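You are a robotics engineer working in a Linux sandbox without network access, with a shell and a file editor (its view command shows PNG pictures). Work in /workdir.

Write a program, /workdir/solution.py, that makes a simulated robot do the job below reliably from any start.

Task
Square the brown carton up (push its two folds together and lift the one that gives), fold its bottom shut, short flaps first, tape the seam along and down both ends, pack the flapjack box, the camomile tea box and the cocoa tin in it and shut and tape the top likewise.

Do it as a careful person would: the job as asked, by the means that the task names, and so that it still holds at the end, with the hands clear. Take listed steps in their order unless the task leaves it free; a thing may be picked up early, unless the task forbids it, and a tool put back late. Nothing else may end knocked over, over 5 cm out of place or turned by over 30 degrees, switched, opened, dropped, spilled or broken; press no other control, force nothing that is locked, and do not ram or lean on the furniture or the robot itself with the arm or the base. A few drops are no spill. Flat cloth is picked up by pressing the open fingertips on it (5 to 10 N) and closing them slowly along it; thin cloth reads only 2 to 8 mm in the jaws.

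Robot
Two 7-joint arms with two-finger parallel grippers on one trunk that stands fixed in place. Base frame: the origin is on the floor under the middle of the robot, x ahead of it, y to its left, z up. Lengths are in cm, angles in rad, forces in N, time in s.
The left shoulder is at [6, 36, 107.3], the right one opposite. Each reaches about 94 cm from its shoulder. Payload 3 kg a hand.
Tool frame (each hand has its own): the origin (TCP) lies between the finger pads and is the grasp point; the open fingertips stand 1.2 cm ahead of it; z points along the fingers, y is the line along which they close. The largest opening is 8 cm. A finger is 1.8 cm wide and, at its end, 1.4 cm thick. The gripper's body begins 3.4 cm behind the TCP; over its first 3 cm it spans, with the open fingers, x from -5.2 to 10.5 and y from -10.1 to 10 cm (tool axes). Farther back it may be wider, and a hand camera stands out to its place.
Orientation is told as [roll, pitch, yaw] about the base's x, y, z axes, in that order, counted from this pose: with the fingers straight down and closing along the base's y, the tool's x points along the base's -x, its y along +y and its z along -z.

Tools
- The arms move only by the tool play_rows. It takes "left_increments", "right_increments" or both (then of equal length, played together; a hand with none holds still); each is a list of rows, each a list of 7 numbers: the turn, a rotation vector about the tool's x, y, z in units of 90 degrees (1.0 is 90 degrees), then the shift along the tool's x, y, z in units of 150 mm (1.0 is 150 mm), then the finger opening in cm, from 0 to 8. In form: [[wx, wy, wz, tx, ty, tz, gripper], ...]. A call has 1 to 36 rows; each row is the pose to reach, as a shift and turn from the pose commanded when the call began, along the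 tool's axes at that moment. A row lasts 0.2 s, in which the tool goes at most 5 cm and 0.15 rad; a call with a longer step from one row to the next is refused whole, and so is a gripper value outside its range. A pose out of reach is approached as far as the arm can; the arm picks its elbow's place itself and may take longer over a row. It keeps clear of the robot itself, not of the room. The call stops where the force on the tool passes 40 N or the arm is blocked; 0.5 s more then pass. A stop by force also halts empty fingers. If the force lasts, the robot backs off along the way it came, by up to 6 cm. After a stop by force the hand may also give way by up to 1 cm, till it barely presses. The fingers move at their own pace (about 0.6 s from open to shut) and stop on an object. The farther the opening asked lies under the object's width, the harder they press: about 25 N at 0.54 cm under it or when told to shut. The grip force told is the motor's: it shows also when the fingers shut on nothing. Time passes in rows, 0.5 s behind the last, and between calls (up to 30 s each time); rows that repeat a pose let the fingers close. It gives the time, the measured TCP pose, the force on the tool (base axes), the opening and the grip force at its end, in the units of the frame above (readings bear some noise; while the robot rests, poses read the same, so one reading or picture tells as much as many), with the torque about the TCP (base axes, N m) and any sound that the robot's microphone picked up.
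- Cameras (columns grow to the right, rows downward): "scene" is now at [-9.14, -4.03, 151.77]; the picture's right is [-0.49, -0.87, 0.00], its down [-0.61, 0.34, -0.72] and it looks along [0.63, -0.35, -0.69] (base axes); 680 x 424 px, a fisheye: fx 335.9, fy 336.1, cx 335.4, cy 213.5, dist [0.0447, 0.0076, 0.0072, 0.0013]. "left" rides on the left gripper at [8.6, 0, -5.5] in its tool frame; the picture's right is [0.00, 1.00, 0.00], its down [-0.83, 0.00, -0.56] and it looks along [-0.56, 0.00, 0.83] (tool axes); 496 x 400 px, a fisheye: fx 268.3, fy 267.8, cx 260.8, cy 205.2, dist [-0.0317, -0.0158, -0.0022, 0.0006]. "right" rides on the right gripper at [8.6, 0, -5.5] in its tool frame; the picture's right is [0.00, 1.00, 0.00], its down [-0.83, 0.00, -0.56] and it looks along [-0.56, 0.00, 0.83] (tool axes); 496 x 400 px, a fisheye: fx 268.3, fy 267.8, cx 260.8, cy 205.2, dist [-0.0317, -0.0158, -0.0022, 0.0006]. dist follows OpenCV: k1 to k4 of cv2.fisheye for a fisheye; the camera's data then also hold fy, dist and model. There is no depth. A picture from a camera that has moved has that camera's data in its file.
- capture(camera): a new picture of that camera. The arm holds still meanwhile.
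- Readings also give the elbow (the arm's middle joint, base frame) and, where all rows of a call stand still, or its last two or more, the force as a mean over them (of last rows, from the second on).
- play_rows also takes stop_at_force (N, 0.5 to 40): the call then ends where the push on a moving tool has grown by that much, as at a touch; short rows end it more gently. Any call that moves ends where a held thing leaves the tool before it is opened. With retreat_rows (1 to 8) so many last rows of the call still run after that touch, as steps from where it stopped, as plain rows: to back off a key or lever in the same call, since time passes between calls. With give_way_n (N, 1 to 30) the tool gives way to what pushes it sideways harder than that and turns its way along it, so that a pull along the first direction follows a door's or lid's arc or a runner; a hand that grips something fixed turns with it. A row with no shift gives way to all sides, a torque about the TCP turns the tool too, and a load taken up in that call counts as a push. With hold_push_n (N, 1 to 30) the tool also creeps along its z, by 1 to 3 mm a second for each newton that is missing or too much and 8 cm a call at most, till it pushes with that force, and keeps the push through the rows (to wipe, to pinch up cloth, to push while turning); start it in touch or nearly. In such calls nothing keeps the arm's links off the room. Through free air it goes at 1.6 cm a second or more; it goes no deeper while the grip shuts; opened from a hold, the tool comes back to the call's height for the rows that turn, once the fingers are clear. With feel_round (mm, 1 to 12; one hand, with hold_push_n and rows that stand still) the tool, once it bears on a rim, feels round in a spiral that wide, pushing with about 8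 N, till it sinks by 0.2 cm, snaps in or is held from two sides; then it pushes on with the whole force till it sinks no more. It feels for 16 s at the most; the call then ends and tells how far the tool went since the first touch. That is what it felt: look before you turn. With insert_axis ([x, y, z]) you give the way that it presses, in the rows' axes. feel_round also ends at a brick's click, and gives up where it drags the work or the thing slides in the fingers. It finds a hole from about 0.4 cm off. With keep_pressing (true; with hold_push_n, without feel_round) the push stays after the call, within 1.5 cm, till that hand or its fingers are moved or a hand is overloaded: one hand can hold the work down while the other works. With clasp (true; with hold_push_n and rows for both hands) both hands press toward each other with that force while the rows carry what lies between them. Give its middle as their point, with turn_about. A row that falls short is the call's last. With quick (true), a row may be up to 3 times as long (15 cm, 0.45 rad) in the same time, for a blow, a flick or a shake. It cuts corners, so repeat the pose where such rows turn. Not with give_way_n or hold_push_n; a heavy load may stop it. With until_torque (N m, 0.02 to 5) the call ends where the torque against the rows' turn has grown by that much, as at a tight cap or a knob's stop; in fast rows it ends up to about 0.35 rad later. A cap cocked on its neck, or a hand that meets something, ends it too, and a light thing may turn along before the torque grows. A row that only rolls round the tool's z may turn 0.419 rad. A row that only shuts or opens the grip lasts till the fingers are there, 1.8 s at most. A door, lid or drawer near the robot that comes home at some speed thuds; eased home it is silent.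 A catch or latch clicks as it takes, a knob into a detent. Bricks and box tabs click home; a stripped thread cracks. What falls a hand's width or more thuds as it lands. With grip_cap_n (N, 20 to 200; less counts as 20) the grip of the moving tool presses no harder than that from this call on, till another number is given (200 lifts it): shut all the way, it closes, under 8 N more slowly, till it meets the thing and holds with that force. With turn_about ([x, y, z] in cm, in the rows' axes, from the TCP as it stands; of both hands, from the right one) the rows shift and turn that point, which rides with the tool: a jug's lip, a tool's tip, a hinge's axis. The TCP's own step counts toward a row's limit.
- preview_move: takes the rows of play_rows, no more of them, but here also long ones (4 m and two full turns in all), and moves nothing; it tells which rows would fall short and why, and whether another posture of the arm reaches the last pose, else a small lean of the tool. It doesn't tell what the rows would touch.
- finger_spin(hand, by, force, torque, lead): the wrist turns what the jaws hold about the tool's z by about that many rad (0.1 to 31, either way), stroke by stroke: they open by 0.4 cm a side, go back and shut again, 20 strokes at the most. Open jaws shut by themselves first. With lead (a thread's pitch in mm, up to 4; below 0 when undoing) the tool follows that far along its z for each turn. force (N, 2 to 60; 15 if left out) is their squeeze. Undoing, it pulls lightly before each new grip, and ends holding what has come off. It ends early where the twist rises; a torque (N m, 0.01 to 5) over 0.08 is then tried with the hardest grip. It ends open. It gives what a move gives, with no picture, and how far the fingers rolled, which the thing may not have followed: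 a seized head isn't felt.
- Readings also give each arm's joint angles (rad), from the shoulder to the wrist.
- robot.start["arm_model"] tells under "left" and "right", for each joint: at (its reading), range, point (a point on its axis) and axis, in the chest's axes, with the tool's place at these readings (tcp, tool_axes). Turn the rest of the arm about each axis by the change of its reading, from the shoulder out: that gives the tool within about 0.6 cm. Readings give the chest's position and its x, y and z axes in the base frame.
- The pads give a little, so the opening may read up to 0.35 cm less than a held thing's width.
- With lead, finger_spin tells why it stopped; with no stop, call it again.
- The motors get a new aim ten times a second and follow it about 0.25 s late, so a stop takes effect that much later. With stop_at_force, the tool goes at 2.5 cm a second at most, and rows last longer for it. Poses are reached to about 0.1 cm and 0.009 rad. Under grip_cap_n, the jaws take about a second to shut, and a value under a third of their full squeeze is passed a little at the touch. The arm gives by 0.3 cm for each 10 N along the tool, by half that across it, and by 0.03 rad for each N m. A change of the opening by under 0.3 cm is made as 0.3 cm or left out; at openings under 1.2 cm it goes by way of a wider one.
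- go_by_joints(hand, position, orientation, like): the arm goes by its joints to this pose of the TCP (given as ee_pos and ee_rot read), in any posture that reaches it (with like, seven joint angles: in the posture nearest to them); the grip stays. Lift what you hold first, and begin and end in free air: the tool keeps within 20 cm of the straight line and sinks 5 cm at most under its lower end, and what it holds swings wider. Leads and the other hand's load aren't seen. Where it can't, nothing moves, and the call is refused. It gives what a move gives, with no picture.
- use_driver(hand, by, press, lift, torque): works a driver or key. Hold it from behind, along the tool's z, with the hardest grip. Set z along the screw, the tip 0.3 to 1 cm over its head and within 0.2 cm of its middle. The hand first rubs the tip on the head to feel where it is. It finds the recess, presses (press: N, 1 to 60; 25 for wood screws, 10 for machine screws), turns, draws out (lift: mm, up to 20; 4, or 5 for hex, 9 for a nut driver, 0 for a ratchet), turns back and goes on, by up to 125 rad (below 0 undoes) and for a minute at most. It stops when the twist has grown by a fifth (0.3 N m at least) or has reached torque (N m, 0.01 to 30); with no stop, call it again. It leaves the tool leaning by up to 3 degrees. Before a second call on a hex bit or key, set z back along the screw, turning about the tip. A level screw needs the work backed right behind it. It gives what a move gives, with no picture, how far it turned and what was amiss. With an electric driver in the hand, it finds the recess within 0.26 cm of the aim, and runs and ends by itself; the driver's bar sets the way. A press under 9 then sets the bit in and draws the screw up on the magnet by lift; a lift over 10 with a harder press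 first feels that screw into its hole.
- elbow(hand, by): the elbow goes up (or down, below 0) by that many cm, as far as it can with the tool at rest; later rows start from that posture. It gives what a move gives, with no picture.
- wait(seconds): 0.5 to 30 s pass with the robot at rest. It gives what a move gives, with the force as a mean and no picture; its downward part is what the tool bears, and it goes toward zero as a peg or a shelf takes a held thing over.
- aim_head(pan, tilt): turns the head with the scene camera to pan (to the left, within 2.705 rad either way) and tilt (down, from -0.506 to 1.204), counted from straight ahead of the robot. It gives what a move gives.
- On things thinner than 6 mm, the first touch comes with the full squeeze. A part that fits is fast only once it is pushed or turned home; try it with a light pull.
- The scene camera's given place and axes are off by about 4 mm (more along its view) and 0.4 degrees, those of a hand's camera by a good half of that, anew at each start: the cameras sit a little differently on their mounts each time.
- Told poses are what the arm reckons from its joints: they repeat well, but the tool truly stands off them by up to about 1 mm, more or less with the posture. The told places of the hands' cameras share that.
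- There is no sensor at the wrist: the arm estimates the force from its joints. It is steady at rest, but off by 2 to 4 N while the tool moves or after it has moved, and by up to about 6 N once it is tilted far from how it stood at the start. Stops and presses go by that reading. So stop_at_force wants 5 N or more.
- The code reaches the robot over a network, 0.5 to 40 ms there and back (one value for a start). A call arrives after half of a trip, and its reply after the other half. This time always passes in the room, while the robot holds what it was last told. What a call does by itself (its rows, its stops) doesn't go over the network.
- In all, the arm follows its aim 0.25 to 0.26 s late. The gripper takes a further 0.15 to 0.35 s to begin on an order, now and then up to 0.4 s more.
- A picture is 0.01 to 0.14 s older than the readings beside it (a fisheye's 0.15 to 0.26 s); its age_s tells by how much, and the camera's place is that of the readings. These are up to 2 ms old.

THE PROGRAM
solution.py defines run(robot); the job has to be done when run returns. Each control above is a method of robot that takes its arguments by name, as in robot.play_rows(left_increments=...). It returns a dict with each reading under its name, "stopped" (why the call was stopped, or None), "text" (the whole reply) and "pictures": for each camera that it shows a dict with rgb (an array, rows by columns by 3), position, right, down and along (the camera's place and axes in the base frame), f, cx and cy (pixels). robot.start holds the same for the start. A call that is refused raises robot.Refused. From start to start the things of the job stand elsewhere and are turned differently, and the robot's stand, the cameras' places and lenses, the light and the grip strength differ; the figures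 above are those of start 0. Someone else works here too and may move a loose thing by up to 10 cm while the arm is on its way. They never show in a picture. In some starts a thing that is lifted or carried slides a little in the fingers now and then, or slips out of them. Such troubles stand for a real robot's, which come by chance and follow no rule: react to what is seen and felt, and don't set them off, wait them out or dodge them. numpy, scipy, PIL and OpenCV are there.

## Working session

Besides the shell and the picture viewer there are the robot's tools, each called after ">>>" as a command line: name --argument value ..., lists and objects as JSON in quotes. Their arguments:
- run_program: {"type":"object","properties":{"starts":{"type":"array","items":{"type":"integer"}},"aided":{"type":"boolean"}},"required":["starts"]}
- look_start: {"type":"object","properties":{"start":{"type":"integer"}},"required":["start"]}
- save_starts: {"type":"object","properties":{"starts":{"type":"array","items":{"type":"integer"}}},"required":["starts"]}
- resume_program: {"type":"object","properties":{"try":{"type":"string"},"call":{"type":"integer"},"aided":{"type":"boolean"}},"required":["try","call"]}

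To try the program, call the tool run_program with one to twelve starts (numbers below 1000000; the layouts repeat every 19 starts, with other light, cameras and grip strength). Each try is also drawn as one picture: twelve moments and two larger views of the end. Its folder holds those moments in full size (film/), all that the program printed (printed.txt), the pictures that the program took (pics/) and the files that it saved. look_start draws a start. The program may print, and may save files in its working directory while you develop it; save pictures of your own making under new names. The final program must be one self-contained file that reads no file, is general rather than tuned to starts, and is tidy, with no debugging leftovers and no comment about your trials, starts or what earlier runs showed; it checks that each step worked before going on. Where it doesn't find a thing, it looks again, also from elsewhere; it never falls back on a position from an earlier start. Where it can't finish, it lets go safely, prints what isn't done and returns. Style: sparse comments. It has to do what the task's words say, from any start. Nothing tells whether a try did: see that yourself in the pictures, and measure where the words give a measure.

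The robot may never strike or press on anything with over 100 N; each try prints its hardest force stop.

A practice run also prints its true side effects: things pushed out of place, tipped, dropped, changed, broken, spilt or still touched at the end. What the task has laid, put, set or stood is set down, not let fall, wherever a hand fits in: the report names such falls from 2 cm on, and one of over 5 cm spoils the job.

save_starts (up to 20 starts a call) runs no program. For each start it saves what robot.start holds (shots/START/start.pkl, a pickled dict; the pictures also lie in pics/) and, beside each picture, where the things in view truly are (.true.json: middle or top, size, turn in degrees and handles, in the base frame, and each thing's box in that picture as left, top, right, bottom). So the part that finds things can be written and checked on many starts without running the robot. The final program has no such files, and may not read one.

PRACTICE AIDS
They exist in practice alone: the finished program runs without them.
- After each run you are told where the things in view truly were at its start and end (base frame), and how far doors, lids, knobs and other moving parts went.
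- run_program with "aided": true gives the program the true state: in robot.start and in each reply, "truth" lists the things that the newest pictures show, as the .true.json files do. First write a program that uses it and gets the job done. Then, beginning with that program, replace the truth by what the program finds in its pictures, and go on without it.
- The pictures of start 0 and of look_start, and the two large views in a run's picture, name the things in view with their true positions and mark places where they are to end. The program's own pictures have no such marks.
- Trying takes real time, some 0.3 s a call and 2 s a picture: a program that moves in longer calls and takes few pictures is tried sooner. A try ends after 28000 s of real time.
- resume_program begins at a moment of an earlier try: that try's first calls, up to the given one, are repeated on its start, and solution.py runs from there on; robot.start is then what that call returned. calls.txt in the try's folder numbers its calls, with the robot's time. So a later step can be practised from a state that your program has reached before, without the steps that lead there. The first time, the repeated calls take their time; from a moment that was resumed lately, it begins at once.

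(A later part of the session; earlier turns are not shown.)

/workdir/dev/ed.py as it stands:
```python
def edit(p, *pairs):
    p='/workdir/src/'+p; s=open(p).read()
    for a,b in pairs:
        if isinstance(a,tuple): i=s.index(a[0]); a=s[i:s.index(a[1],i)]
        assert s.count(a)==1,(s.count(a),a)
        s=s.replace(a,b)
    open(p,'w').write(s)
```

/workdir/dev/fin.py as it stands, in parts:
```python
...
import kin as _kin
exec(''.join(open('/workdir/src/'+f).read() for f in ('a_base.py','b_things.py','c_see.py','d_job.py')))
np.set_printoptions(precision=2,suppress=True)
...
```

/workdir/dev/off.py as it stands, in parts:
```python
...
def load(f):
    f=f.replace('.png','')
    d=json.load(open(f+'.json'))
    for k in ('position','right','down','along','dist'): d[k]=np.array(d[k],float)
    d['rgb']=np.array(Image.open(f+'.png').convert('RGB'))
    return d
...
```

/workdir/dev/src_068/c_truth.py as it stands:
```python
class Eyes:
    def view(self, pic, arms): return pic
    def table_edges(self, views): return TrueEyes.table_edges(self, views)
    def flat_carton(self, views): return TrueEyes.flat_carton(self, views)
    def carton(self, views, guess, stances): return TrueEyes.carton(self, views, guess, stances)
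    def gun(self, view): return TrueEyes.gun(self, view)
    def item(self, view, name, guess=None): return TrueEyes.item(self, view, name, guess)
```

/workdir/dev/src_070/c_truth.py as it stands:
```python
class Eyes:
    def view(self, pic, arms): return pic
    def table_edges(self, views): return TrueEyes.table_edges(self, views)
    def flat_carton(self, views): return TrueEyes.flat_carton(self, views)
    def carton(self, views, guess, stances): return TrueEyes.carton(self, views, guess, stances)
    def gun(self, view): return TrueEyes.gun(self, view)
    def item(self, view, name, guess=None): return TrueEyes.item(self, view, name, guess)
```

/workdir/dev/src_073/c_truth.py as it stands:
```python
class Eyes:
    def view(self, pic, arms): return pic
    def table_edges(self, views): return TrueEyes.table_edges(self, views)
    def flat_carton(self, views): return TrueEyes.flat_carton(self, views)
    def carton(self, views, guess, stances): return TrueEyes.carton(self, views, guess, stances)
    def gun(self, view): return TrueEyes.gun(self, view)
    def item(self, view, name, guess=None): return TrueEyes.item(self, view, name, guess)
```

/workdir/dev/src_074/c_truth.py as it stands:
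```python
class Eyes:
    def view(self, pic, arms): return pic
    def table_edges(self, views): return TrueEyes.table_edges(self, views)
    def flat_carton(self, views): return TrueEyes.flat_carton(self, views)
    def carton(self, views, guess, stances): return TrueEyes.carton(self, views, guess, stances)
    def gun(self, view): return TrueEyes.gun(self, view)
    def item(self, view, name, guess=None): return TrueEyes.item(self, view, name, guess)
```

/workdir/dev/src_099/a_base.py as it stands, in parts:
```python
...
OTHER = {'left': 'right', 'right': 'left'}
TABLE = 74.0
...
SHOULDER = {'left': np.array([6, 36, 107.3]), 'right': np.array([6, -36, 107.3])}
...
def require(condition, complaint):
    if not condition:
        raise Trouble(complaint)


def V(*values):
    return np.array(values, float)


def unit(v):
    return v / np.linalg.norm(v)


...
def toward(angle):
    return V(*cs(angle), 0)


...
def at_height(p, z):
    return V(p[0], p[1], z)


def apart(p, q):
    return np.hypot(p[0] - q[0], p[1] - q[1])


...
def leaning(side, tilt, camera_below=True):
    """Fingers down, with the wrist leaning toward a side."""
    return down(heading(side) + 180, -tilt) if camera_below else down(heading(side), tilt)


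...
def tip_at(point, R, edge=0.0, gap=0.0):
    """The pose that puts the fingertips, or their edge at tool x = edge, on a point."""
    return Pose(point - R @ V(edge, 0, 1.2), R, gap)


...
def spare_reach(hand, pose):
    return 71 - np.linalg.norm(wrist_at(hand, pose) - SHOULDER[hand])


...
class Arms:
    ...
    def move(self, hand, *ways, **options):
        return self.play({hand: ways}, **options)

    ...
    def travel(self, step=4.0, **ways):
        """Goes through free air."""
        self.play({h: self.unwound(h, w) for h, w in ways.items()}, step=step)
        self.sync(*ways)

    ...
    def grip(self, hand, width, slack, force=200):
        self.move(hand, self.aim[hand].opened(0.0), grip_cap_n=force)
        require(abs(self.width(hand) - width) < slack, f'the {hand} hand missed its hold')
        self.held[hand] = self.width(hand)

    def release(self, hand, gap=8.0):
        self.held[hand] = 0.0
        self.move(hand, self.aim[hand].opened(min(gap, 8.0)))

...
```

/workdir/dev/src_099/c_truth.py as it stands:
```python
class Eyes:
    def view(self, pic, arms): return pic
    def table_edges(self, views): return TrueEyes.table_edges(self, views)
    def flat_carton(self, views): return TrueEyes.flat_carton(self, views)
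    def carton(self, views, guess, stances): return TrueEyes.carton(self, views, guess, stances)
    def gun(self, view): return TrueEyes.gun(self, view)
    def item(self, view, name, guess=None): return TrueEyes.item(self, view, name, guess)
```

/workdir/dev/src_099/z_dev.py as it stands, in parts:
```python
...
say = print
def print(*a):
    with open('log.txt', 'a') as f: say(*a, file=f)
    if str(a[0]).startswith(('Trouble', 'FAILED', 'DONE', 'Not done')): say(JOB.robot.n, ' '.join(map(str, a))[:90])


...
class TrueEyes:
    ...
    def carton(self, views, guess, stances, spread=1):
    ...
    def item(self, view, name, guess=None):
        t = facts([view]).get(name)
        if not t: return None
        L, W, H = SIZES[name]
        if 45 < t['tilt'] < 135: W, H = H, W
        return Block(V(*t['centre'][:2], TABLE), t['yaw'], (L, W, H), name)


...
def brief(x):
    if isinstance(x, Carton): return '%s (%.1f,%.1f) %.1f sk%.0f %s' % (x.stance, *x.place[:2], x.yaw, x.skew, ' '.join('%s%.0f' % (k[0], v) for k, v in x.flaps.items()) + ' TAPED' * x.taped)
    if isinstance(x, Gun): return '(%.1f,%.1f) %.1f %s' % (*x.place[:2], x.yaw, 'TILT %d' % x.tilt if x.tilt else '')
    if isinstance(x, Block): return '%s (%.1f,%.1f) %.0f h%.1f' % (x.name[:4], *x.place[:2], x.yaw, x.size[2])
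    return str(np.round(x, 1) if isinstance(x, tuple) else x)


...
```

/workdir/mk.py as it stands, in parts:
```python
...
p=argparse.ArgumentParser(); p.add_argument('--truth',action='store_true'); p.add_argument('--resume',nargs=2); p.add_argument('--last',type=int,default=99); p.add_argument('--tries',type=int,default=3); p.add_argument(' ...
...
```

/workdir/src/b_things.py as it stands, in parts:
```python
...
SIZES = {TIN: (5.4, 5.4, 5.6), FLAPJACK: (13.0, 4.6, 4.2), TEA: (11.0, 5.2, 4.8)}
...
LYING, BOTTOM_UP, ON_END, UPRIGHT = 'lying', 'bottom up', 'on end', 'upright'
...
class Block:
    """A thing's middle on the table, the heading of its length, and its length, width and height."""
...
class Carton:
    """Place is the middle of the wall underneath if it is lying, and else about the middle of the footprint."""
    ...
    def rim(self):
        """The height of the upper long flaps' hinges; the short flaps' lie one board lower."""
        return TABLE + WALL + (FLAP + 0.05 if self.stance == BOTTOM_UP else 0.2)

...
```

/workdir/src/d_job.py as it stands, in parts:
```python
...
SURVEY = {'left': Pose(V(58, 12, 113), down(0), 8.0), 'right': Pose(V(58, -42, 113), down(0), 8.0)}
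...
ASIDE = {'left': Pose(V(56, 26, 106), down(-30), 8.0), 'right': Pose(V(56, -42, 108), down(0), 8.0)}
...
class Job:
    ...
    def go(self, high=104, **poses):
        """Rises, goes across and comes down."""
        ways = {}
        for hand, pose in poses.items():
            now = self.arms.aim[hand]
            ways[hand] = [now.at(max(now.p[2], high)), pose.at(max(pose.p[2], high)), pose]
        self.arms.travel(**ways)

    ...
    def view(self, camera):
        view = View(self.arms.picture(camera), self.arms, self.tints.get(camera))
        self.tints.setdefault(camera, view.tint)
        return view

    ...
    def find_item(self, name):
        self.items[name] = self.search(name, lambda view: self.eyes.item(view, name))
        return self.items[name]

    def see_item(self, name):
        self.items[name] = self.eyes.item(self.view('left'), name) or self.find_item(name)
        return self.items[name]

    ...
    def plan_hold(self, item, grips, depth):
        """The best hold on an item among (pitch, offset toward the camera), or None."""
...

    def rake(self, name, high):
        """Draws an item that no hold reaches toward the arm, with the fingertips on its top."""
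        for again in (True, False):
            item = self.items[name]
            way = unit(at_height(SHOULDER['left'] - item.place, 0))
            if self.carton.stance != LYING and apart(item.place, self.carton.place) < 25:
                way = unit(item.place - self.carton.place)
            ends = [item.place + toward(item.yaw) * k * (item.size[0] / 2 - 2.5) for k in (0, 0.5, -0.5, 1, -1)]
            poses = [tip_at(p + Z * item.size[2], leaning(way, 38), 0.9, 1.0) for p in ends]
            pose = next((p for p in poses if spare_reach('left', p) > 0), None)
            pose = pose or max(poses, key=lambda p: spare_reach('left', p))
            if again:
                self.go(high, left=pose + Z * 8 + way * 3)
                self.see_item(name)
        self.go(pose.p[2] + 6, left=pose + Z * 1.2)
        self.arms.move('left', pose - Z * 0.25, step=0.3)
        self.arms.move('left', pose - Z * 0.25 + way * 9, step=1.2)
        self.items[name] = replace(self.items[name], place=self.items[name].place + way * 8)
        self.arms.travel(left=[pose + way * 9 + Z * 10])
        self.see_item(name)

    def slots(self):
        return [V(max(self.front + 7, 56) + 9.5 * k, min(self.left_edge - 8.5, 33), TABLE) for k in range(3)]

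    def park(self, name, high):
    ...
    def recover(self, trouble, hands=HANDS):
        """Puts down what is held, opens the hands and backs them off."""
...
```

View /tmp/ends.png

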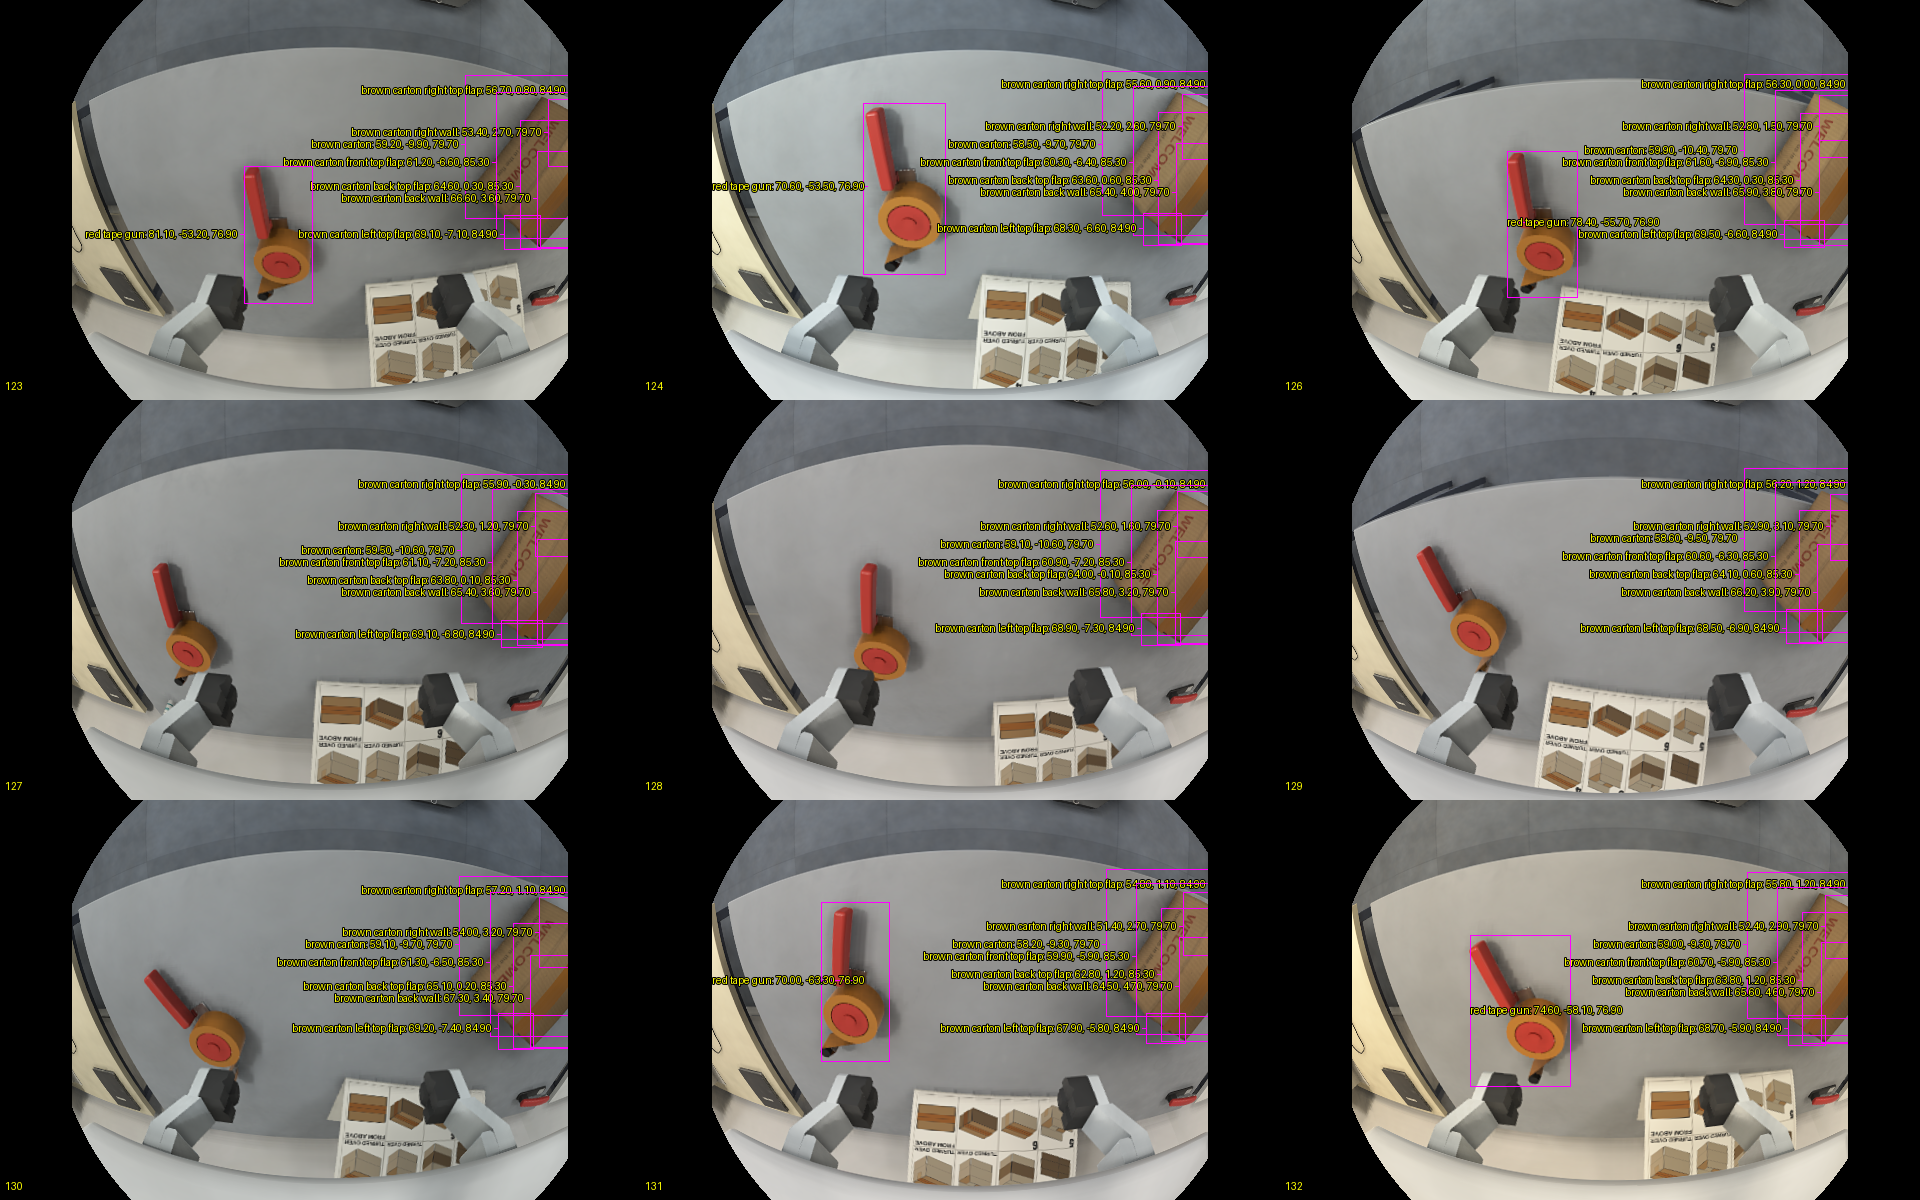

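```bash
cd /workdir; cp -r src dev/src_103; cat > /tmp/e.py <<'E'
exec(open('dev/ed.py').read())
edit('d_job.py',
("""    def see_item(self, name):
        self.items[name] = self.eyes.item(self.view('left'), name) or self.find_item(name)
""","""    def see_item(self, name, hand='left'):
        self.items[name] = self.eyes.item(self.view(hand), name) or self.find_item(name)
"""),
(("    def rake(self, name, high):","    def slots(self):"),
'''    def plan_rake(self, item):
        """The way to draw an item, and the hand and pose that reach its top; the left hand goes first."""
        way = unit(at_height(SHOULDER['left'] - item.place, 0))
        if self.carton.stance != LYING and apart(item.place, self.carton.place) < 25:
            way = unit(item.place - self.carton.place)
        sides = {'left': way, 'right': SHOULDER['right'] - item.place}
        ends = [item.place + toward(item.yaw) * k * (item.size[0] / 2 - 2.5) for k in (0, 0.5, -0.5, 1, -1)]
        plans = [(hand, tip_at(end + Z * item.size[2], leaning(sides[hand], tilt), 0.9, 1.0))
                 for hand in HANDS for tilt in (38, 48) for end in ends]
        hand, pose = max(plans, key=lambda plan: min(spare_reach(*plan), 0))
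        require(spare_reach(hand, pose) > -1.5, f'the {item.name} is out of reach')
        self.go(**{OTHER[hand]: ASIDE[OTHER[hand]]})
        return way, hand, pose

    def rake(self, name, high):
        """Draws an item that no hold reaches toward the left arm, with the fingertips on its top."""
        way, hand, pose = self.plan_rake(self.items[name])
        self.go(high, **{hand: pose + Z * 8 + way * 3})
        way, hand, pose = self.plan_rake(self.see_item(name, hand))
        self.go(pose.p[2] + 6, **{hand: pose + Z * 1.2})
        self.arms.move(hand, pose - Z * 0.25, step=0.3)
        self.arms.move(hand, pose - Z * 0.25 + way * 9, step=1.2)
        self.items[name] = replace(self.items[name], place=self.items[name].place + way * 8)
        self.arms.travel(**{hand: [pose + way * 9 + Z * 10]})
        self.see_item(name, hand)
        self.go(right=ASIDE['right'])

'''))
E
python /tmp/e.py; cat dev/ed.py; grep -n "def rake" -A16 src/d_job.py | head -30; cat src/z_dev.py | head -170; ls dev
```

```text
def edit(p, *pairs):
    p='/workdir/src/'+p; s=open(p).read()
    for a,b in pairs:
        if isinstance(a,tuple): i=s.index(a[0]); a=s[i:s.index(a[1],i)]
        assert s.count(a)==1,(s.count(a),a)
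        s=s.replace(a,b)
    open(p,'w').write(s)
193:    def rake(self, name, high):
194-        """Draws an item that no hold reaches toward the left arm, with the fingertips on its top."""
195-        way, hand, pose = self.plan_rake(self.items[name])
196-        self.go(high, **{hand: pose + Z * 8 + way * 3})
197-        way, hand, pose = self.plan_rake(self.see_item(name, hand))
198-        self.go(pose.p[2] + 6, **{hand: pose + Z * 1.2})
199-        self.arms.move(hand, pose - Z * 0.25, step=0.3)
200-        self.arms.move(hand, pose - Z * 0.25 + way * 9, step=1.2)
201-        self.items[name] = replace(self.items[name], place=self.items[name].place + way * 8)
202-        self.arms.travel(**{hand: [pose + way * 9 + Z * 10]})
203-        self.see_item(name, hand)
204-        self.go(right=ASIDE['right'])
205-
206-    def slots(self):
207-        return [V(max(self.front + 7, 56) + 9.5 * k, min(self.left_edge - 8.5, 33), TABLE) for k in range(3)]
208-
209-    def park(self, name, high):
--
550:    def rake_gun(self):
551-        """Draws a flat gun toward open table with the fingertips on its plate or handle."""
552-        A, gun = self.arms, self.gun
553-        spots = [gun.point(k, 1, 5.5) for k in (7.6, 3, 11)] if gun.tilt else [gun.point(k, 0, 4.6) for k in (-2, -8)]
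554-        stroke = at_height(GUN_READY.point(0) + X * 4 - spots[0], 0)
555-        stroke = unit(stroke) * np.clip(np.linalg.norm(stroke), 6, 22)
556-        plans = [self.plan_poke(spot, spot + stroke) for spot in np.roll(spots, 1 - self.nudges, 0)]
557-        first = (plans[0] if plans[0][0] > 0 else best(plans))[1]
558-        self.hover(first)
559-        require(A.touch('right', first - Z * 1.8), 'the fingers missed the tape gun')
560-        press = A.aim['right'] - Z * 0.4
561-        self.gun = replace(gun, place=gun.place + stroke)
import pickle, os, sys, time, traceback
np.set_printoptions(precision=1, suppress=True)
say = print


def print(*a):
    with open('log.txt', 'a') as f: say(*a, file=f)
    if str(a[0]).startswith(('Trouble', 'FAILED', 'DONE', 'Not done')): say(JOB.robot.n, ' '.join(map(str, a))[:90])


def facts(views):
    T = {}
    for v in views:
        v = v if isinstance(v, dict) else v.picture
        T.update({t['name'].replace('brown carton ', ''): t for t in v.get('truth', [])})
    return T


class TrueEyes:
    def table_edges(self, views):
        p = views[0] if isinstance(views[0], dict) else views[0].picture
        def prof(P):
            d = P - p['position']; x, y, z = d @ p['right'], d @ p['down'], d @ p['along']
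            r = np.hypot(x, y); t = np.arctan2(r, z); k = p['dist']
            s = t * (1 + k[0]*t**2 + k[1]*t**4 + k[2]*t**6 + k[3]*t**8) / r
            g = cv2.remap(p['rgb'], (p['f']*x*s+p['cx']).astype('f4'), (p['fy']*y*s+p['cy']).astype('f4'), 1).astype(float).mean(2)
            return np.log(np.median(g, 1))
        xs = np.arange(43, 58, .2); ys = np.arange(28, 60, .2)
        g = prof(np.stack(np.broadcast_arrays(xs[:, None], np.arange(-10, 28, .5)[None], 74.), -1)); f = xs[2:-2][np.argmax(g[4:]-g[:-4])]
        g = prof(np.stack(np.broadcast_arrays(np.arange(57, 85, .5)[None], ys[:, None], 74.), -1)); l = ys[2:-2][np.argmax((g[:-4]-g[4:]) > 0.15)+1]
        return f, l

    def flat_carton(self, views):
        c = TrueEyes.carton(self, views, None, [LYING])
        return c

    def carton(self, views, guess, stances, spread=1):
        T = facts(views)
        if TRUTH and 'brown carton' not in T: T = {**facts([JOB.arms.picture('scene')]), **T}
        c = T.get('brown carton')
        if not c: return None
        skew = next((T[k]['now'] if 'back' not in k else 180 - T[k]['now'] for k in ('left wall', 'right wall', 'back wall') if k in T), 87)
        p = V(*c['centre'][:2], TABLE)
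        if c['tilt'] < 30: return Carton(LYING, p, c['yaw'], skew)
        up = c['centre'][2] < 83
        a = toward(c['yaw']); n = toward(c['yaw'] + (-90 if up else 90))
        M = p + a * 7.5 * cs(skew)[0] + n * 7.67
        end = 'top' if up else 'bottom'
        names = dict(right='front', left='back', near='right' if up else 'left', far='left' if up else 'right')
        flaps = {k: T.get(f'{v} {end} flap', {}).get('now', 90) for k, v in names.items()}
        return Carton(UPRIGHT if up else BOTTOM_UP, M, wrap(c['yaw'] + 180 * up), skew, flaps)

    def gun(self, view):
        g = facts([view]).get('red tape gun')
        if not g: return None
        u = toward(g['yaw']); v = toward(g['yaw'] + 90); c = V(*g['centre'][:2], TABLE)
        over = (V(*g['handles'][0]) - c) @ v > 0
        return Gun(c - 4.2 * u + (1.5 if over else -1.5) * v, g['yaw'], 90 if 45 < g['tilt'] < 135 else 180 * int(over))

    def item(self, view, name, guess=None):
        t = facts([view]).get(name)
        if not t: return None
        L, W, H = SIZES[name]
        if 45 < t['tilt'] < 135: W, H = H, W
        return Block(V(*t['centre'][:2], TABLE), t['yaw'], (L, W, H), name)


class Counting:
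    def __init__(self, robot, n):
        self.r, self.n, self.Refused, self.start, self.stage = robot, n, robot.Refused, robot.start, ''
    def __getattr__(self, name):
        def call(**kw):
            self.n += 1
            out = getattr(self.r, name)(**kw)
            if name == 'capture':
                pic = out['pictures'][kw['camera']]; pic['truth'] = out.get('truth', [])
                pic['camera'], pic['call'], pic['stage'] = kw['camera'], self.n, self.stage
                pic['reply'] = {k: v for k, v in JOB.arms.reply.items() if k.startswith(('left_', 'right_'))}
                pic['guess'] = repr(JOB.carton)
                pickle.dump({**pic, 'rgb': cv2.imencode('.png', pic['rgb'])[1]}, open('%03d_%s.pkl' % (self.n, kw['camera']), 'wb'))
            elif 'out of reach' in out['text']:
                print('  SHORT', self.n, [l[:6] + l[22:] for l in out['text'].split('\n') if 'out of reach' in l])
            if name == 'play_rows' and TRACE[0] <= self.n <= TRACE[1]:
                self.n += 1; c = TrueEyes.carton(None, [self.r.capture(camera='scene')], None, None)
                print('   T', self.n, [f.name + ':%d' % f.lineno for f in traceback.extract_stack() if f.name not in ('move', 'play', 'both', 'call', 'travel')][-1], brief(c), V(*out['left_contact_force']), V(*out['right_contact_force']))
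            if name != 'capture' and out['stopped'] and 'as was asked' not in out['stopped']: print('  STOP', self.n, out['stopped'][:110])
            return out
        return call


def brief(x):
    if isinstance(x, Carton): return '%s (%.1f,%.1f) %.1f sk%.0f %s' % (x.stance, *x.place[:2], x.yaw, x.skew, ' '.join('%s%.0f' % (k[0], v) for k, v in x.flaps.items()) + ' TAPED' * x.taped)
    if isinstance(x, Gun): return '(%.1f,%.1f) %.1f %s' % (*x.place[:2], x.yaw, 'TILT %d' % x.tilt if x.tilt else '')
    if isinstance(x, Block): return '%s (%.1f,%.1f) %.0f h%.1f' % (x.name[:4], *x.place[:2], x.yaw, x.size[2])
    return str(np.round(x, 1) if isinstance(x, tuple) else x)


SCORE, _best = [0], best


def best(fits):
    out = _best(fits); SCORE[0] = out[0]
    return out


def logged(name):
    f = getattr(Eyes, name)
    def g(self, *a, **k):
        t0 = time.process_time(); out = f(self, *a, **k); extra = ''
        first = a[0] if isinstance(a[0], list) else [a[0]]
        if facts(first) and not TRUTH and hasattr(TrueEyes, name): extra = ' | true ' + brief(getattr(TrueEyes, name)(self, *a, **k))
        print(' ', JOB.robot.n, name, '%.2f' % SCORE[0], brief(out) if out is None or not isinstance(out, (int, np.integer)) else out, extra, '%.0fs' % (time.process_time() - t0) if time.process_time() - t0 > 3 else '')
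        return out
    setattr(Eyes, name, g)


def note(self, way, top, s):
    A = self.arms; m = A.measured('right'); q = m.p + m.R @ rot(Y, -GUN_PITCH) @ ROLLER - top; F = A.force('right')
    T = rot(Y, GUN_PITCH) @ m.R.T @ V(*A.reply['right_torque'])
    snd = ' '.join(l for l in A.reply['text'].split('\n') if 'heard' in l)
    print('    %.1f,%.1f,%d d%.2f,%.2f F%.0f,%.0f T%.2f w%.2f L%.0f %s' % (*way, q @ s - way[0], q[2] - way[1], F @ s, F[2], T[2], A.width('right'), A.force('left')[2], 'r' * snd.count('rip') + 'S' * snd.count('snap')))


def run(robot):
    global JOB
    for n in ('table_edges', 'flat_carton', 'carton', 'gun', 'item', 'untaped', 'packed', 'gun_sits_well'):
        if hasattr(Eyes, n): logged(n)
    move = Arms.move
    def mv(A, *a, **k):
        out = move(A, *a, **k); f = sys._getframe(1)
        if f.f_code.co_name == 'roll': note(JOB, f.f_locals['ways'][-1], f.f_back.f_locals['top'], f.f_back.f_locals['s'])
        if f.f_code.co_name == 'touch' and f.f_back.f_code.co_name == 'set_down' and out:
            print('    set down %.2f off' % (A.measured(a[0]).p[2] - f.f_back.f_locals['goal'].p[2]), k['stop_at_force'], A.force(a[0]))
        if f.f_code.co_name == 'feel':
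            print('    feel %.2f gives %.2f' % ((roller_at(A.aim['right']) - f.f_locals['top']) @ f.f_locals['axis'], (A.measured('right').p - A.aim['right'].p) @ f.f_locals['axis']))
        return out
    Arms.move = mv
    recover = Job.recover
    def rec(job, trouble, *a):
        print('  at', job.robot.n, type(trouble).__name__, [f.name + ':%d' % f.lineno for f in traceback.extract_tb(trouble.__traceback__)][:8], job.arms.force('left'), job.arms.force('right'), job.arms.width('left'), job.arms.width('right'), job.arms.aim['left'].p, job.arms.aim['right'].p)
        job.robot.capture(camera='scene'); recover(job, trouble, *a)
    Job.recover = rec
    grip = Arms.grip
    def gr(A, hand, *a, **k):
        try: grip(A, hand, *a, **k)
        finally: print('    grip', hand, A.width(hand), A.reply[hand + '_grip_force'])
    Arms.grip = gr
    JOB = job = Job(Counting(robot, RESUME['call'] if RESUME else 0))
    first = 0
    if RESUME:
        first = RESUME['stage']
        for k, v in eval(RESUME['state'], {**globals(), 'array': np.array, 'np': np, 'float32': np.float32}).items(): setattr(job, k, v)
        for h in HANDS: job.arms.aim[h].gap = job.arms.width(h) if job.arms.width(h) < 7.7 else 8.0
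    for i, (name, step) in enumerate(job.steps()):
        if i < first or i > LAST: continue
        job.robot.stage = name
        with np.printoptions(precision=3):
            state = repr({k: v for k, v in vars(job).items() if k not in ('robot', 'arms', 'eyes', 'views', 'lookouts', 'unload')})
        open('stages.txt', 'a').write(repr(dict(stage=i, call=job.robot.n, state=state)) + '\n')
        print('==', i, name, job.robot.n)
        if not job.attempt(step):
            print('FAILED', name); return
    print('DONE', job.robot.n)
e1.py
e10.py
e11.py
e12.py
e13.py
e14.py
e15.py
e16.py
e17.py
e18.py
e19.py
e2.py
e20.py
e21.py
e22.py
e23.py
e3.py
e30.py
e31.py
e4.py
e5.py
e6.py
e7.py
e8.py
e9.py
ed.py
ends.py
fin.py
final_074.py
final_099.py
final_103.py
h.py
k_edge.py
kin.py
lib.py
moves.py
off.py
pv.py
src_064
src_068
src_070
src_073
src_074
src_099
src_103
st_short.py
t_box.py
t_end.py
t_end2.py
t_gun.py
t_in.py
t_items.py
t_lid.py
t_pass.py
t_tape.py
t_tin.py
t_tin2.py
tile.py
v.py
w.py
x1.py
x_bring.py
x_drop.py
x_drop2.py
x_drop3.py
x_early.py
x_edge.py
x_fold.py
x_one.py
x_r114.py
x_slide.py
x_sq.py
x_sq2.py
x_sq3.py
```

```bash
cd /workdir; cat mk.py; python mk.py --last 1
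```

```text
import sys, argparse
p=argparse.ArgumentParser(); p.add_argument('--truth',action='store_true'); p.add_argument('--resume',nargs=2); p.add_argument('--last',type=int,default=99); p.add_argument('--tries',type=int,default=3); p.add_argument('--final',action='store_true'); p.add_argument('--extra'); p.add_argument('--trace',nargs=2,type=int,default=[0,0])
a=p.parse_args(); R=lambda f: open('/workdir/src/'+f).read()
s=R('a_base.py')+R('b_things.py')+R('c_truth.py' if a.truth else 'c_see.py')+R('d_job.py')
if a.final: s+=R('e_run.py')
else:
    res=None
    if a.resume:
        res=[r for r in map(eval,open(f'/workdir/runs/{a.resume[0]}/stages.txt')) if r['stage']==int(a.resume[1])][0]; print('resume at call',res['call'])
    s+=f'TRACE, TRUTH, RESUME, LAST, TRIES = {a.trace}, {a.truth}, {res!r}, {a.last}, {a.tries}\n'+R('z_dev.py')
    if a.extra: s+=open(a.extra).read()
open('/workdir/solution.py','w').write(s); compile(s,'solution.py','exec')
```

>>> resume_program --try "runs/103_start125" --call 50 --aided true

```text
start 125: the program ran to its end; ended at 1766 s after 1276 calls; force stops 0; side effects: none; picture: runs/104_start125/film.png
truly, at the start (base frame, cm): brown carton middle [71.4, -21.0, 74.2], turned -87.0 degrees; flapjack box middle [63.8, 0.1, 76.1], turned 18.0 degrees; brown carton inside top [66.5, -21.3, 81.8], turned -87.0 degrees; camomile tea box middle [66.4, 20.3, 76.4], turned -8.0 degrees; cocoa tin middle [81.1, -2.2, 76.8], turned 77.0 degrees; brown carton front bottom flap middle [62.1, -21.5, 74.2], turned to 0.0 degrees (shut 90.0, open 0.0); brown carton left bottom flap middle [62.3, -18.0, 74.8], turned to 0.0 degrees (shut 90.0, open 0.0); brown carton back bottom flap middle [62.8, -36.4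, 75.1], turned to 0.0 degrees (shut 90.0, open 0.0); brown carton left wall middle [71.3, -17.5, 74.8], turned to 2.0 degrees (shut 90.0, open 0.0); brown carton back wall middle [72.1, -36.0, 75.1], turned to 178.0 degrees (shut 90.0, open 0.0)
truly, at the end (base frame, cm): brown carton middle [71.4, -21.0, 74.2], turned -87.0 degrees; flapjack box middle [59.1, 32.8, 76.1], turned 90.0 degrees; brown carton inside top [66.5, -21.3, 81.8], turned -87.0 degrees; camomile tea box middle [68.7, 32.9, 76.4], turned -90.0 degrees; cocoa tin middle [92.5, -4.9, 76.8], turned 53.0 degrees; brown carton left top flap middle [80.2, -17.1, 74.8], turned to 0.0 degrees (shut 90.0, open 0.0); brown carton front top flap middle [80.8, -20.6, 74.2], turned to 0.0 degrees (shut 90.0, open 0.0); brown carton left wall middle [71.3, -17.5, 74.8], turned to 2.0 degrees (shut 90.0, open 0.0); brown carton left bottom flap middle [62.3, -18.0, 74.8], turned to 0.0 degrees (shut 90.0, open 0.0); brown carton back top flap middle [81.5, -35.6, 75.1], turned to 0.0 degrees (shut 90.0, open 0.0); brown carton front bottom flap middle [62.1, -21.5, 74.2], turned to 0.0 degrees (shut 90.0, open 0.0); carton leaflet middle [114.6, -27.9, 87.3], turned -93.0 degrees; brown carton back wall middle [72.1, -36.0, 75.1], turned to 178.0 degrees (shut 90.0, open 0.0); brown carton back bottom flap middle [62.8, -36.4, 75.1], turned to 0.0 degrees (shut 90.0, open 0.0)
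truly, parts that move: brown carton front bottom flap turns from 90 (shut) to 0 (open) degrees: 0 at the start, 0 to 0 on the way, 0 at the end; brown carton left bottom flap turns from 90 (shut) to 0 (open) degrees: 0 at the start, 0 to 0 on the way, 0 at the end; brown carton back bottom flap turns from 90 (shut) to 0 (open) degrees: 0 at the start, 0 to 0 on the way, 0 at the end; brown carton left wall turns from 90 (shut) to 0 (open) degrees: 2 at the start, 2 to 2 on the way, 2 at the end; brown carton back wall turns from 90 (shut) to 0 (open) degrees: 178 at the start, 178 to 178 on the way, 178 at the end; brown carton back top flap turns from 90 (shut) to 0 (open) degrees: 0 at the start, 0 to 0 on the way, 0 at the end; brown carton left top flap turns from 90 (shut) to 0 (open) degrees: 0 at the start, 0 to 0 on the way, 0 at the end; brown carton front top flap turns from 90 (shut) to 0 (open) degrees: 0 at the start, 0 to 0 on the way, 0 at the end
43 Trouble: the cocoa tin is out of reach
85 Trouble: the cocoa tin is out of reach
127 Trouble: the cocoa tin is out of reach
169 Trouble: the cocoa tin is out of reach
206 Trouble: the right hand fell short
249 Trouble: the cocoa tin is out of reach
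262 Trouble: the right hand fell short
305 Trouble: the cocoa tin is out of reach
347 Trouble: the cocoa tin is out of reach
353 Trouble: the table is not clear
376 Trouble: the right hand fell short
395 Trouble: the cocoa tin is out of reach
408 Trouble: the right hand fell short
422 Trouble: the right hand fell short
436 Trouble: the right hand fell short
450 Trouble: the right hand fell short
464 Trouble: the right hand fell short
478 Trouble: the right hand fell short
516 Trouble: the right hand fell short
523 Trouble: the table is not clear
535 Trouble: the right hand fell short
573 Trouble: the right hand fell short
587 Trouble: the right hand fell short
601 Trouble: the right hand fell short
627 Trouble: the right hand fell short
640 Trouble: the right hand fell short
678 Trouble: the right hand fell short
692 Trouble: the right hand fell short
706 Trouble: the right hand fell short
713 Trouble: the table is not clear
725 Trouble: the right hand fell short
763 Trouble: the right hand fell short
777 Trouble: the right hand fell short
803 Trouble: the right hand fell short
817 Trouble: the right hand fell short
830 Trouble: the right hand fell short
844 Trouble: the right hand fell short
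870 Trouble: the right hand fell short
884 Trouble: the right hand fell short
891 Trouble: the table is not clear
903 Trouble: the right hand fell short
917 Trouble: the right hand fell short
931 Trouble: the right hand fell short
957 Trouble: the right hand fell short
971 Trouble: the right hand fell short
985 Trouble: the right hand fell short
1011 Trouble: the right hand fell short
1025 Trouble: the right hand fell short
1039 Trouble: the right hand fell short
1046 Trouble: the table is not clear
1058 Trouble: the right hand fell short
1072 Trouble: the right hand fell short
1098 Trouble: the right hand fell short
1124 Trouble: the right hand fell short
1150 Trouble: the right hand fell short
1176 Trouble: the right hand fell short
1190 Trouble: the right hand fell short
1228 Trouble: the right hand fell short
1266 Trouble: the right hand fell short
1273 Trouble: the table is not clear
1276 FAILED clear the table
```

```bash
cd /workdir; head -60 runs/104_start125/log.txt | cut -c1-220; sed -n 1,30p runs/103_start125/calls.txt | tr '\n' ';'; ls runs/103_start125/pics | head -30 | tr '\n' ' '
```

```text
== 0 look round 0
  5 table_edges 0.00 [52.2 44.6]  | true [52.2 44.8] 
  5 flat_carton 1.35 lying (71.2,-21.6) -86.4 sk2   | true lying (71.4,-21.0) -87.0 sk2  
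  5 gun 1.32 (80.0,-61.6) 34.1   | true None 
  5 item 0.92 coco (90.3,-4.1) 0 h5.6  | true coco (90.5,-4.1) 84 h5.6 
  5 item 0.89 flap (58.9,32.9) 90 h4.2  | true flap (59.1,32.8) 90 h4.2 
  5 item 0.94 camo (68.6,32.9) 90 h4.8  | true camo (68.7,32.9) -90 h4.8 
== 1 clear the table 5
  10 item 0.98 coco (90.4,-4.5) 0 h5.6  | true coco (90.5,-4.1) 84 h5.6 
  17 item 0.91 coco (90.3,-4.3) 0 h5.6  | true coco (90.3,-3.9) 88 h5.6 
  22 item 0.93 coco (90.2,-4.3) 0 h5.6  | true coco (90.3,-3.9) 88 h5.6 
  29 item 0.95 coco (90.5,-4.4) 0 h5.6  | true coco (90.4,-4.2) 67 h5.6 
  34 item 0.99 coco (90.4,-4.6) 0 h5.6  | true coco (90.4,-4.2) 67 h5.6 
  41 item 0.95 coco (90.6,-4.5) 0 h5.6  | true coco (90.5,-4.3) 58 h5.6 
  at 42 Trouble ['clear_table:1040', 'park:1007', 'require:25'] [-0.3 -0.1  0. ] [-0.3  1.5  0.3] 8.0 8.0 [ 56.  26. 106.] [ 56.  -42.  108.1]
Trouble: the cocoa tin is out of reach
  48 item 0.87 coco (90.1,-4.1) 0 h5.6  | true coco (90.5,-4.3) 58 h5.6 
  52 item 0.98 coco (90.6,-4.5) 0 h5.6  | true coco (90.5,-4.3) 58 h5.6 
  59 item 0.93 coco (91.0,-4.5) 0 h5.6  | true coco (91.0,-4.3) 62 h5.6 
  64 item 0.97 coco (90.9,-4.7) 0 h5.6  | true coco (91.0,-4.3) 62 h5.6 
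  71 item 0.88 coco (92.0,-4.7) 0 h5.6  | true coco (92.0,-4.6) 83 h5.6 
  76 item 0.94 coco (91.9,-5.0) 0 h5.6  | true coco (92.0,-4.6) 83 h5.6 
  SHORT 79 ['right h, approached as far as the arm can: row 5 (row 5: the arm is stretched; short by 0.4 cm and 0.0 rad)']
  83 item 0.90 coco (90.6,-4.0) 0 h5.6  | true coco (90.7,-3.5) 85 h5.6 
  at 84 Trouble ['clear_table:1040', 'park:1007', 'require:25'] [ 0.3 -0.1  0.6] [-0.4  2.4 -0.7] 8.0 8.0 [ 56.   26.  106.1] [ 56.1 -42.1 108. ]
Trouble: the cocoa tin is out of reach
  90 item 0.83 coco (90.3,-3.5) 0 h5.6  | true coco (90.7,-3.5) 85 h5.6 
  94 item 1.01 coco (90.7,-3.9) 0 h5.6  | true coco (90.7,-3.5) 85 h5.6 
  101 item 0.89 coco (92.2,-4.7) 0 h5.6  | true coco (92.1,-4.4) 69 h5.6 
  106 item 0.99 coco (92.0,-4.8) 0 h5.6  | true coco (92.1,-4.4) 69 h5.6 
  SHORT 109 ['right h, approached as far as the arm can: row 3 (row 3: the arm is stretched; short by 0.4 cm and 0.0 rad)']
  113 item 0.92 coco (92.2,-4.6) 0 h5.6  | true coco (92.1,-4.4) 69 h5.6 
  118 item 0.97 coco (92.0,-4.8) 0 h5.6  | true coco (92.1,-4.4) 69 h5.6 
  SHORT 121 ['right h, approached as far as the arm can: row 4 (row 4: the arm is stretched; short by 0.4 cm and 0.0 rad)']
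  125 item 0.90 coco (91.9,-4.7) 0 h5.6  | true coco (92.1,-4.4) 69 h5.6 
  at 126 Trouble ['clear_table:1040', 'park:1007', 'require:25'] [-0.4 -0.6  0.3] [-0.8  0.9 -0.1] 8.0 7.97 [ 56.  26. 106.] [ 56.  -42.  108.1]
Trouble: the cocoa tin is out of reach
  132 item 0.91 coco (92.0,-4.4) 0 h5.6  | true coco (92.1,-4.4) 69 h5.6 
  136 item 0.97 coco (92.0,-4.8) 0 h5.6  | true coco (92.1,-4.4) 69 h5.6 
  SHORT 139 ['right h, approached as far as the arm can: row 4 (row 4: the arm is stretched; short by 0.4 cm and 0.0 rad)']
  143 item 0.89 coco (92.4,-4.9) 0 h5.6  | true coco (92.1,-4.4) 69 h5.6 
  148 item 1.01 coco (92.0,-4.9) 0 h5.6  | true coco (92.1,-4.4) 69 h5.6 
  SHORT 151 ['right h, approached as far as the arm can: row 3 (row 3: the arm is stretched; short by 0.4 cm and 0.0 rad)']
  155 item 0.85 coco (91.9,-4.8) 0 h5.6  | true coco (92.1,-4.4) 69 h5.6 
  160 item 1.01 coco (92.0,-4.8) 0 h5.6  | true coco (92.1,-4.4) 69 h5.6 
  SHORT 163 ['right h, approached as far as the arm can: row 3 (row 3: the arm is stretched; short by 0.4 cm and 0.0 rad)']
  167 item 0.89 coco (91.8,-4.9) 0 h5.6  | true coco (92.1,-4.4) 69 h5.6 
  at 168 Trouble ['clear_table:1040', 'park:1007', 'require:25'] [0.3 1.4 0.3] [ 0.4  0.9 -1.3] 8.0 8.0 [ 56.  26. 106.] [ 56.1 -42.1 108. ]
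Trouble: the cocoa tin is out of reach
  174 item 0.87 coco (91.7,-4.4) 0 h5.6  | true coco (92.1,-4.4) 69 h5.6 
  178 item 1.01 coco (92.0,-4.8) 0 h5.6  | true coco (92.1,-4.4) 69 h5.6 
  SHORT 181 ['right h, approached as far as the arm can: row 4 (row 4: the arm is stretched; short by 0.4 cm and 0.0 rad)']
  185 item 0.88 coco (91.8,-4.7) 0 h5.6  | true coco (92.1,-4.4) 69 h5.6 
  190 item 0.98 coco (92.0,-4.8) 0 h5.6  | true coco (92.1,-4.4) 69 h5.6 
  SHORT 193 ['right h, approached as far as the arm can: row 4 (row 4: the arm is stretched; short by 0.4 cm and 0.0 rad)']
  197 item 0.89 coco (91.9,-4.7) 0 h5.6  | true coco (92.1,-4.4) 69 h5.6 
  202 item 0.97 coco (92.4,-4.8) 0 h5.6  | true coco (92.1,-4.4) 69 h5.6 
  SHORT 204 ['right h, approached as far as the arm can: row 4 (row 4: the arm is stretched; short by 1.3 cm and 0.0 rad)']
  SHORT 205 ['right h, approached as far as the arm can: row 4 (row 4: the arm is stretched; short by 0.4 cm and 0.0 rad)']
  at 205 Trouble ['clear_table:1040', 'park:1006', 'rake:990', 'mv:1917', 'move:214', 'play:199', 'require:25'] [0.5 0.6 0.5] [-0.3  0.4  1.6] 8.0 0.93 [ 56.1  25.9 106. ] [91.6 -5.  82.7]
1 1.2 s aim_head;2 3.3 s play_rows;3 4.3 s wait;4 4.4 s capture;5 4.6 s capture;6 8.5 s play_rows;7 10.8 s play_rows;8 11.9 s wait;9 11.9 s capture;10 13.5 s play_rows;11 17.4 s play_rows;12 19.1 s play_rows;13 22.3 s play_rows;14 25.3 s play_rows;15 26.3 s play_rows;16 27.5 s play_rows;17 28.6 s play_rows;18 31.7 s play_rows;19 32.7 s wait;20 32.7 s capture;21 34.3 s play_rows;22 38.3 s play_rows;23 39.9 s play_rows;24 43.5 s play_rows;25 48.3 s play_rows;26 49.5 s play_rows;27 50.6 s play_rows;28 51.7 s play_rows;29 55.0 s play_rows;30 56.0 s wait;000_left.json 000_left.png 000_right.json 000_right.png 000_scene.json 000_scene.png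 004_left.json 004_left.png 005_right.json 005_right.png 010_left.json 010_left.png 025_left.json 025_left.png 040_left.json 040_left.png 051_left.json 051_left.png 055_left.json 055_left.png 064_left.json 064_left.png 067_left.json 067_left.png 076_left.json 076_left.png 080_left.json 080_left.png 088_left.json 088_left.png 
```

```bash
cd /workdir; cat dev/x_r114.py; ls shots | tr '\n' ' '; cat > /tmp/q.py <<'E'
import json,glob,types
exec(open('/workdir/src/a_base.py').read()+open('/workdir/src/b_things.py').read()+open('/workdir/src/c_see.py').read()+open('/workdir/src/d_job.py').read())
for s in range(19):
    T={}
    for f in glob.glob(f'/workdir/shots/{s}/pics/*.true.json'):
        d=json.load(open(f)); d=d if isinstance(d,list) else d.get('things',d)
        for t in d: T[t['name']]=t
    j=Job.__new__(Job); j.carton=Carton(LYING,V(0,0,74),0); j.arms=types.SimpleNamespace(aim={'left':SURVEY['left']})
    j.items={n:Block(V(*T[n]['centre'][:2],TABLE),T[n]['yaw'],SIZES[n],n) for n in SIZES if n in T}
    out=[]
    for n,i in j.items.items():
        keep=j.items; j.items={n:i}
        ok=j.plan_hold(i,[(p,o) for p in (0,-12,-25,20) for o in (0,3,-3)],1.5); j.items=keep
        out.append('%s (%.0f,%.0f) L%.0f R%.0f %s'%(n[:4],*i.place[:2],apart(i.place,SHOULDER['left']),apart(i.place,SHOULDER['right']),'' if ok else 'RAKE'))
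    print(s,' | '.join(out))
E
python /tmp/q.py
```

```text
def run(robot):
    global JOB
    JOB = job = Job(Counting(robot, 67)); A = job.arms
    def show(tag):
        pic = robot.capture(camera='scene')
        c = TrueEyes.carton(None, [pic], None, None)
        with np.printoptions(precision=2):
            m = A.measured('left')
            say(tag, 'L', m.p, 'tilt %.1f' % np.degrees(np.arccos(-m.R[2, 2])), A.force('left'), V(*A.reply['left_torque']), 'R', A.measured('right').p, A.force('right'), A.joints('left'), V(*A.reply['left_elbow']), brief(c))
    show('start')
    for h in HANDS: A.aim[h].gap = 4.0
    a = toward(-94); m = A.measured('left'); tip = m.p + m.R @ V(0.9, 0, 1.2)
    say('tip', tip)
    for k in np.linspace(0, 1, 6)[1:]:
        try: A.move('left', tip_at(tip - a * 0.3 * k + Z * 0.6 * k, leaning(-a, 56 + 5 * k, False), 0.9, 4.0))
        except Trouble as t: say(t)
        show('%.1f' % k)
0 1 10 11 12 13 14 15 16 17 18 2 3 4 5 6 7 8 9 0 coco (64,3) L67 R70  | flap (79,5) L79 R84  | camo (90,19) L86 R100 
1 coco (61,16) L58 R76  | flap (72,6) L72 R78  | camo (86,14) L83 R94 
2 coco (68,17) L65 R81  | flap (72,-4) L77 R73  | camo (80,12) L78 R89 
3 coco (61,-3) L67 R64  | flap (69,17) L66 R82  | camo (72,-5) L78 R73 
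4 coco (70,2) L72 R74  | flap (59,4) L62 R66  | camo (79,17) L75 R90 
5 coco (56,9) L56 R67  | flap (81,0) L83 R83 RAKE | camo (78,19) L75 R91 
6 coco (61,13) L59 R73  | flap (79,14) L76 R88  | camo (92,15) L89 R100 RAKE
7 coco (51,10) L52 R65  | flap (63,9) L63 R72  | camo (77,1) L79 R80 
8 coco (68,6) L68 R75  | flap (74,20) L70 R88  | camo (82,1) L84 R84 
9 coco (61,7) L62 R69  | flap (66,19) L63 R82  | camo (84,7) L83 R89 
10 coco (54,4) L58 R63  | flap (66,16) L63 R80  | camo (84,19) L80 R96 
11 coco (81,-2) L84 R82  | flap (64,0) L68 R68  | camo (66,20) L62 R83 
12 coco (60,7) L61 R69  | flap (79,18) L75 R91  | camo (83,-3) L86 R84 
13 coco (59,-2) L66 R63  | flap (72,5) L73 R78  | camo (86,-1) L88 R88 RAKE
14 coco (60,-7) L69 R62  | flap (72,22) L67 R88  | camo (74,4) L75 R79 
15 coco (71,6) L71 R78  | flap (70,-6) L76 R70  | camo (84,8) L82 R89 
16 coco (53,-3) L61 R58  | flap (69,-4) L75 R71  | camo (69,13) L67 R80 
17 coco (56,-13) L71 R55  | flap (59,14) L57 R73  | camo (77,5) L77 R82 
18 coco (70,4) L71 R75  | flap (67,20) L63 R82  | camo (82,8) L81 R88 
```

```bash
cd /workdir; cat > /tmp/e.py <<'E'
exec(open('dev/ed.py').read())
edit('d_job.py',
("""        plans = [(hand, tip_at(end + Z * item.size[2], leaning(sides[hand], tilt), 0.9, 1.0))
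                 for hand in HANDS for tilt in (38, 48) for end in ends]
""","""        depth, edge, gap = (1.0, 0.0, 8.0) if item.round else (0.25, 0.9, 1.0)
        plans = [(hand, tip_at(end + Z * (item.size[2] - depth), leaning(sides[hand], tilt), edge, gap))
                 for hand in HANDS for tilt in (38, 44) for end in ends]
"""),
(("    def rake(self, name, high):","    def slots(self):"),
'''    def rake(self, name, high):
        """Draws a far item toward the left arm: a box with the fingertips on its top, the tin by its rim."""
        A = self.arms
        way, hand, pose = self.plan_rake(self.items[name])
        self.go(high, **{hand: pose + Z * 8 + way * 3})
        item = self.see_item(name, hand)
        way, hand, pose = self.plan_rake(item)
        self.go(pose.p[2] + 6, **{hand: pose + Z * 1.5})
        A.move(hand, pose, step=0.3)
        if item.round:
            A.grip(hand, item.size[1], 0.9, force=20)
        A.move(hand, A.aim[hand] + way * 9, step=1.2)
        A.release(hand, pose.gap)
        self.items[name] = replace(item, place=item.place + way * 8)
        A.travel(**{hand: [pose + way * 9 + Z * 10]})
        self.see_item(name, hand)
        self.go(right=ASIDE['right'])

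'''))
E
python /tmp/e.py
cat > dev/x_rake.py <<'E'

def _once(self, step):
    try:
        step(); return True
    except Exception as trouble:
        self.recover(trouble); return False
Job.attempt = _once
def _clear(self):
    self.go(right=ASIDE['right'])
    item = max(self.items.values(), key=lambda i: apart(i.place, SHOULDER['left']))
    if not item.round:
        global HANDS
        plan = Job.plan_rake
        def forced(job, item):
            way = unit(at_height(SHOULDER['left'] - item.place, 0))
            pose = tip_at(item.place + Z * (item.size[2] - 0.25), leaning(SHOULDER['right'] - item.place, 44), 0.9, 1.0)
            job.go(left=ASIDE['left'])
            return way, 'right', pose
        Job.plan_rake = forced
    self.rake(item.name, 88)
    say('raked', brief(item), '->', brief(self.items[item.name]))
    self.park(item.name, 88)
Job.clear_table = _clear
E
python mk.py --last 1 --extra dev/x_rake.py
```

```text
(no output)
```

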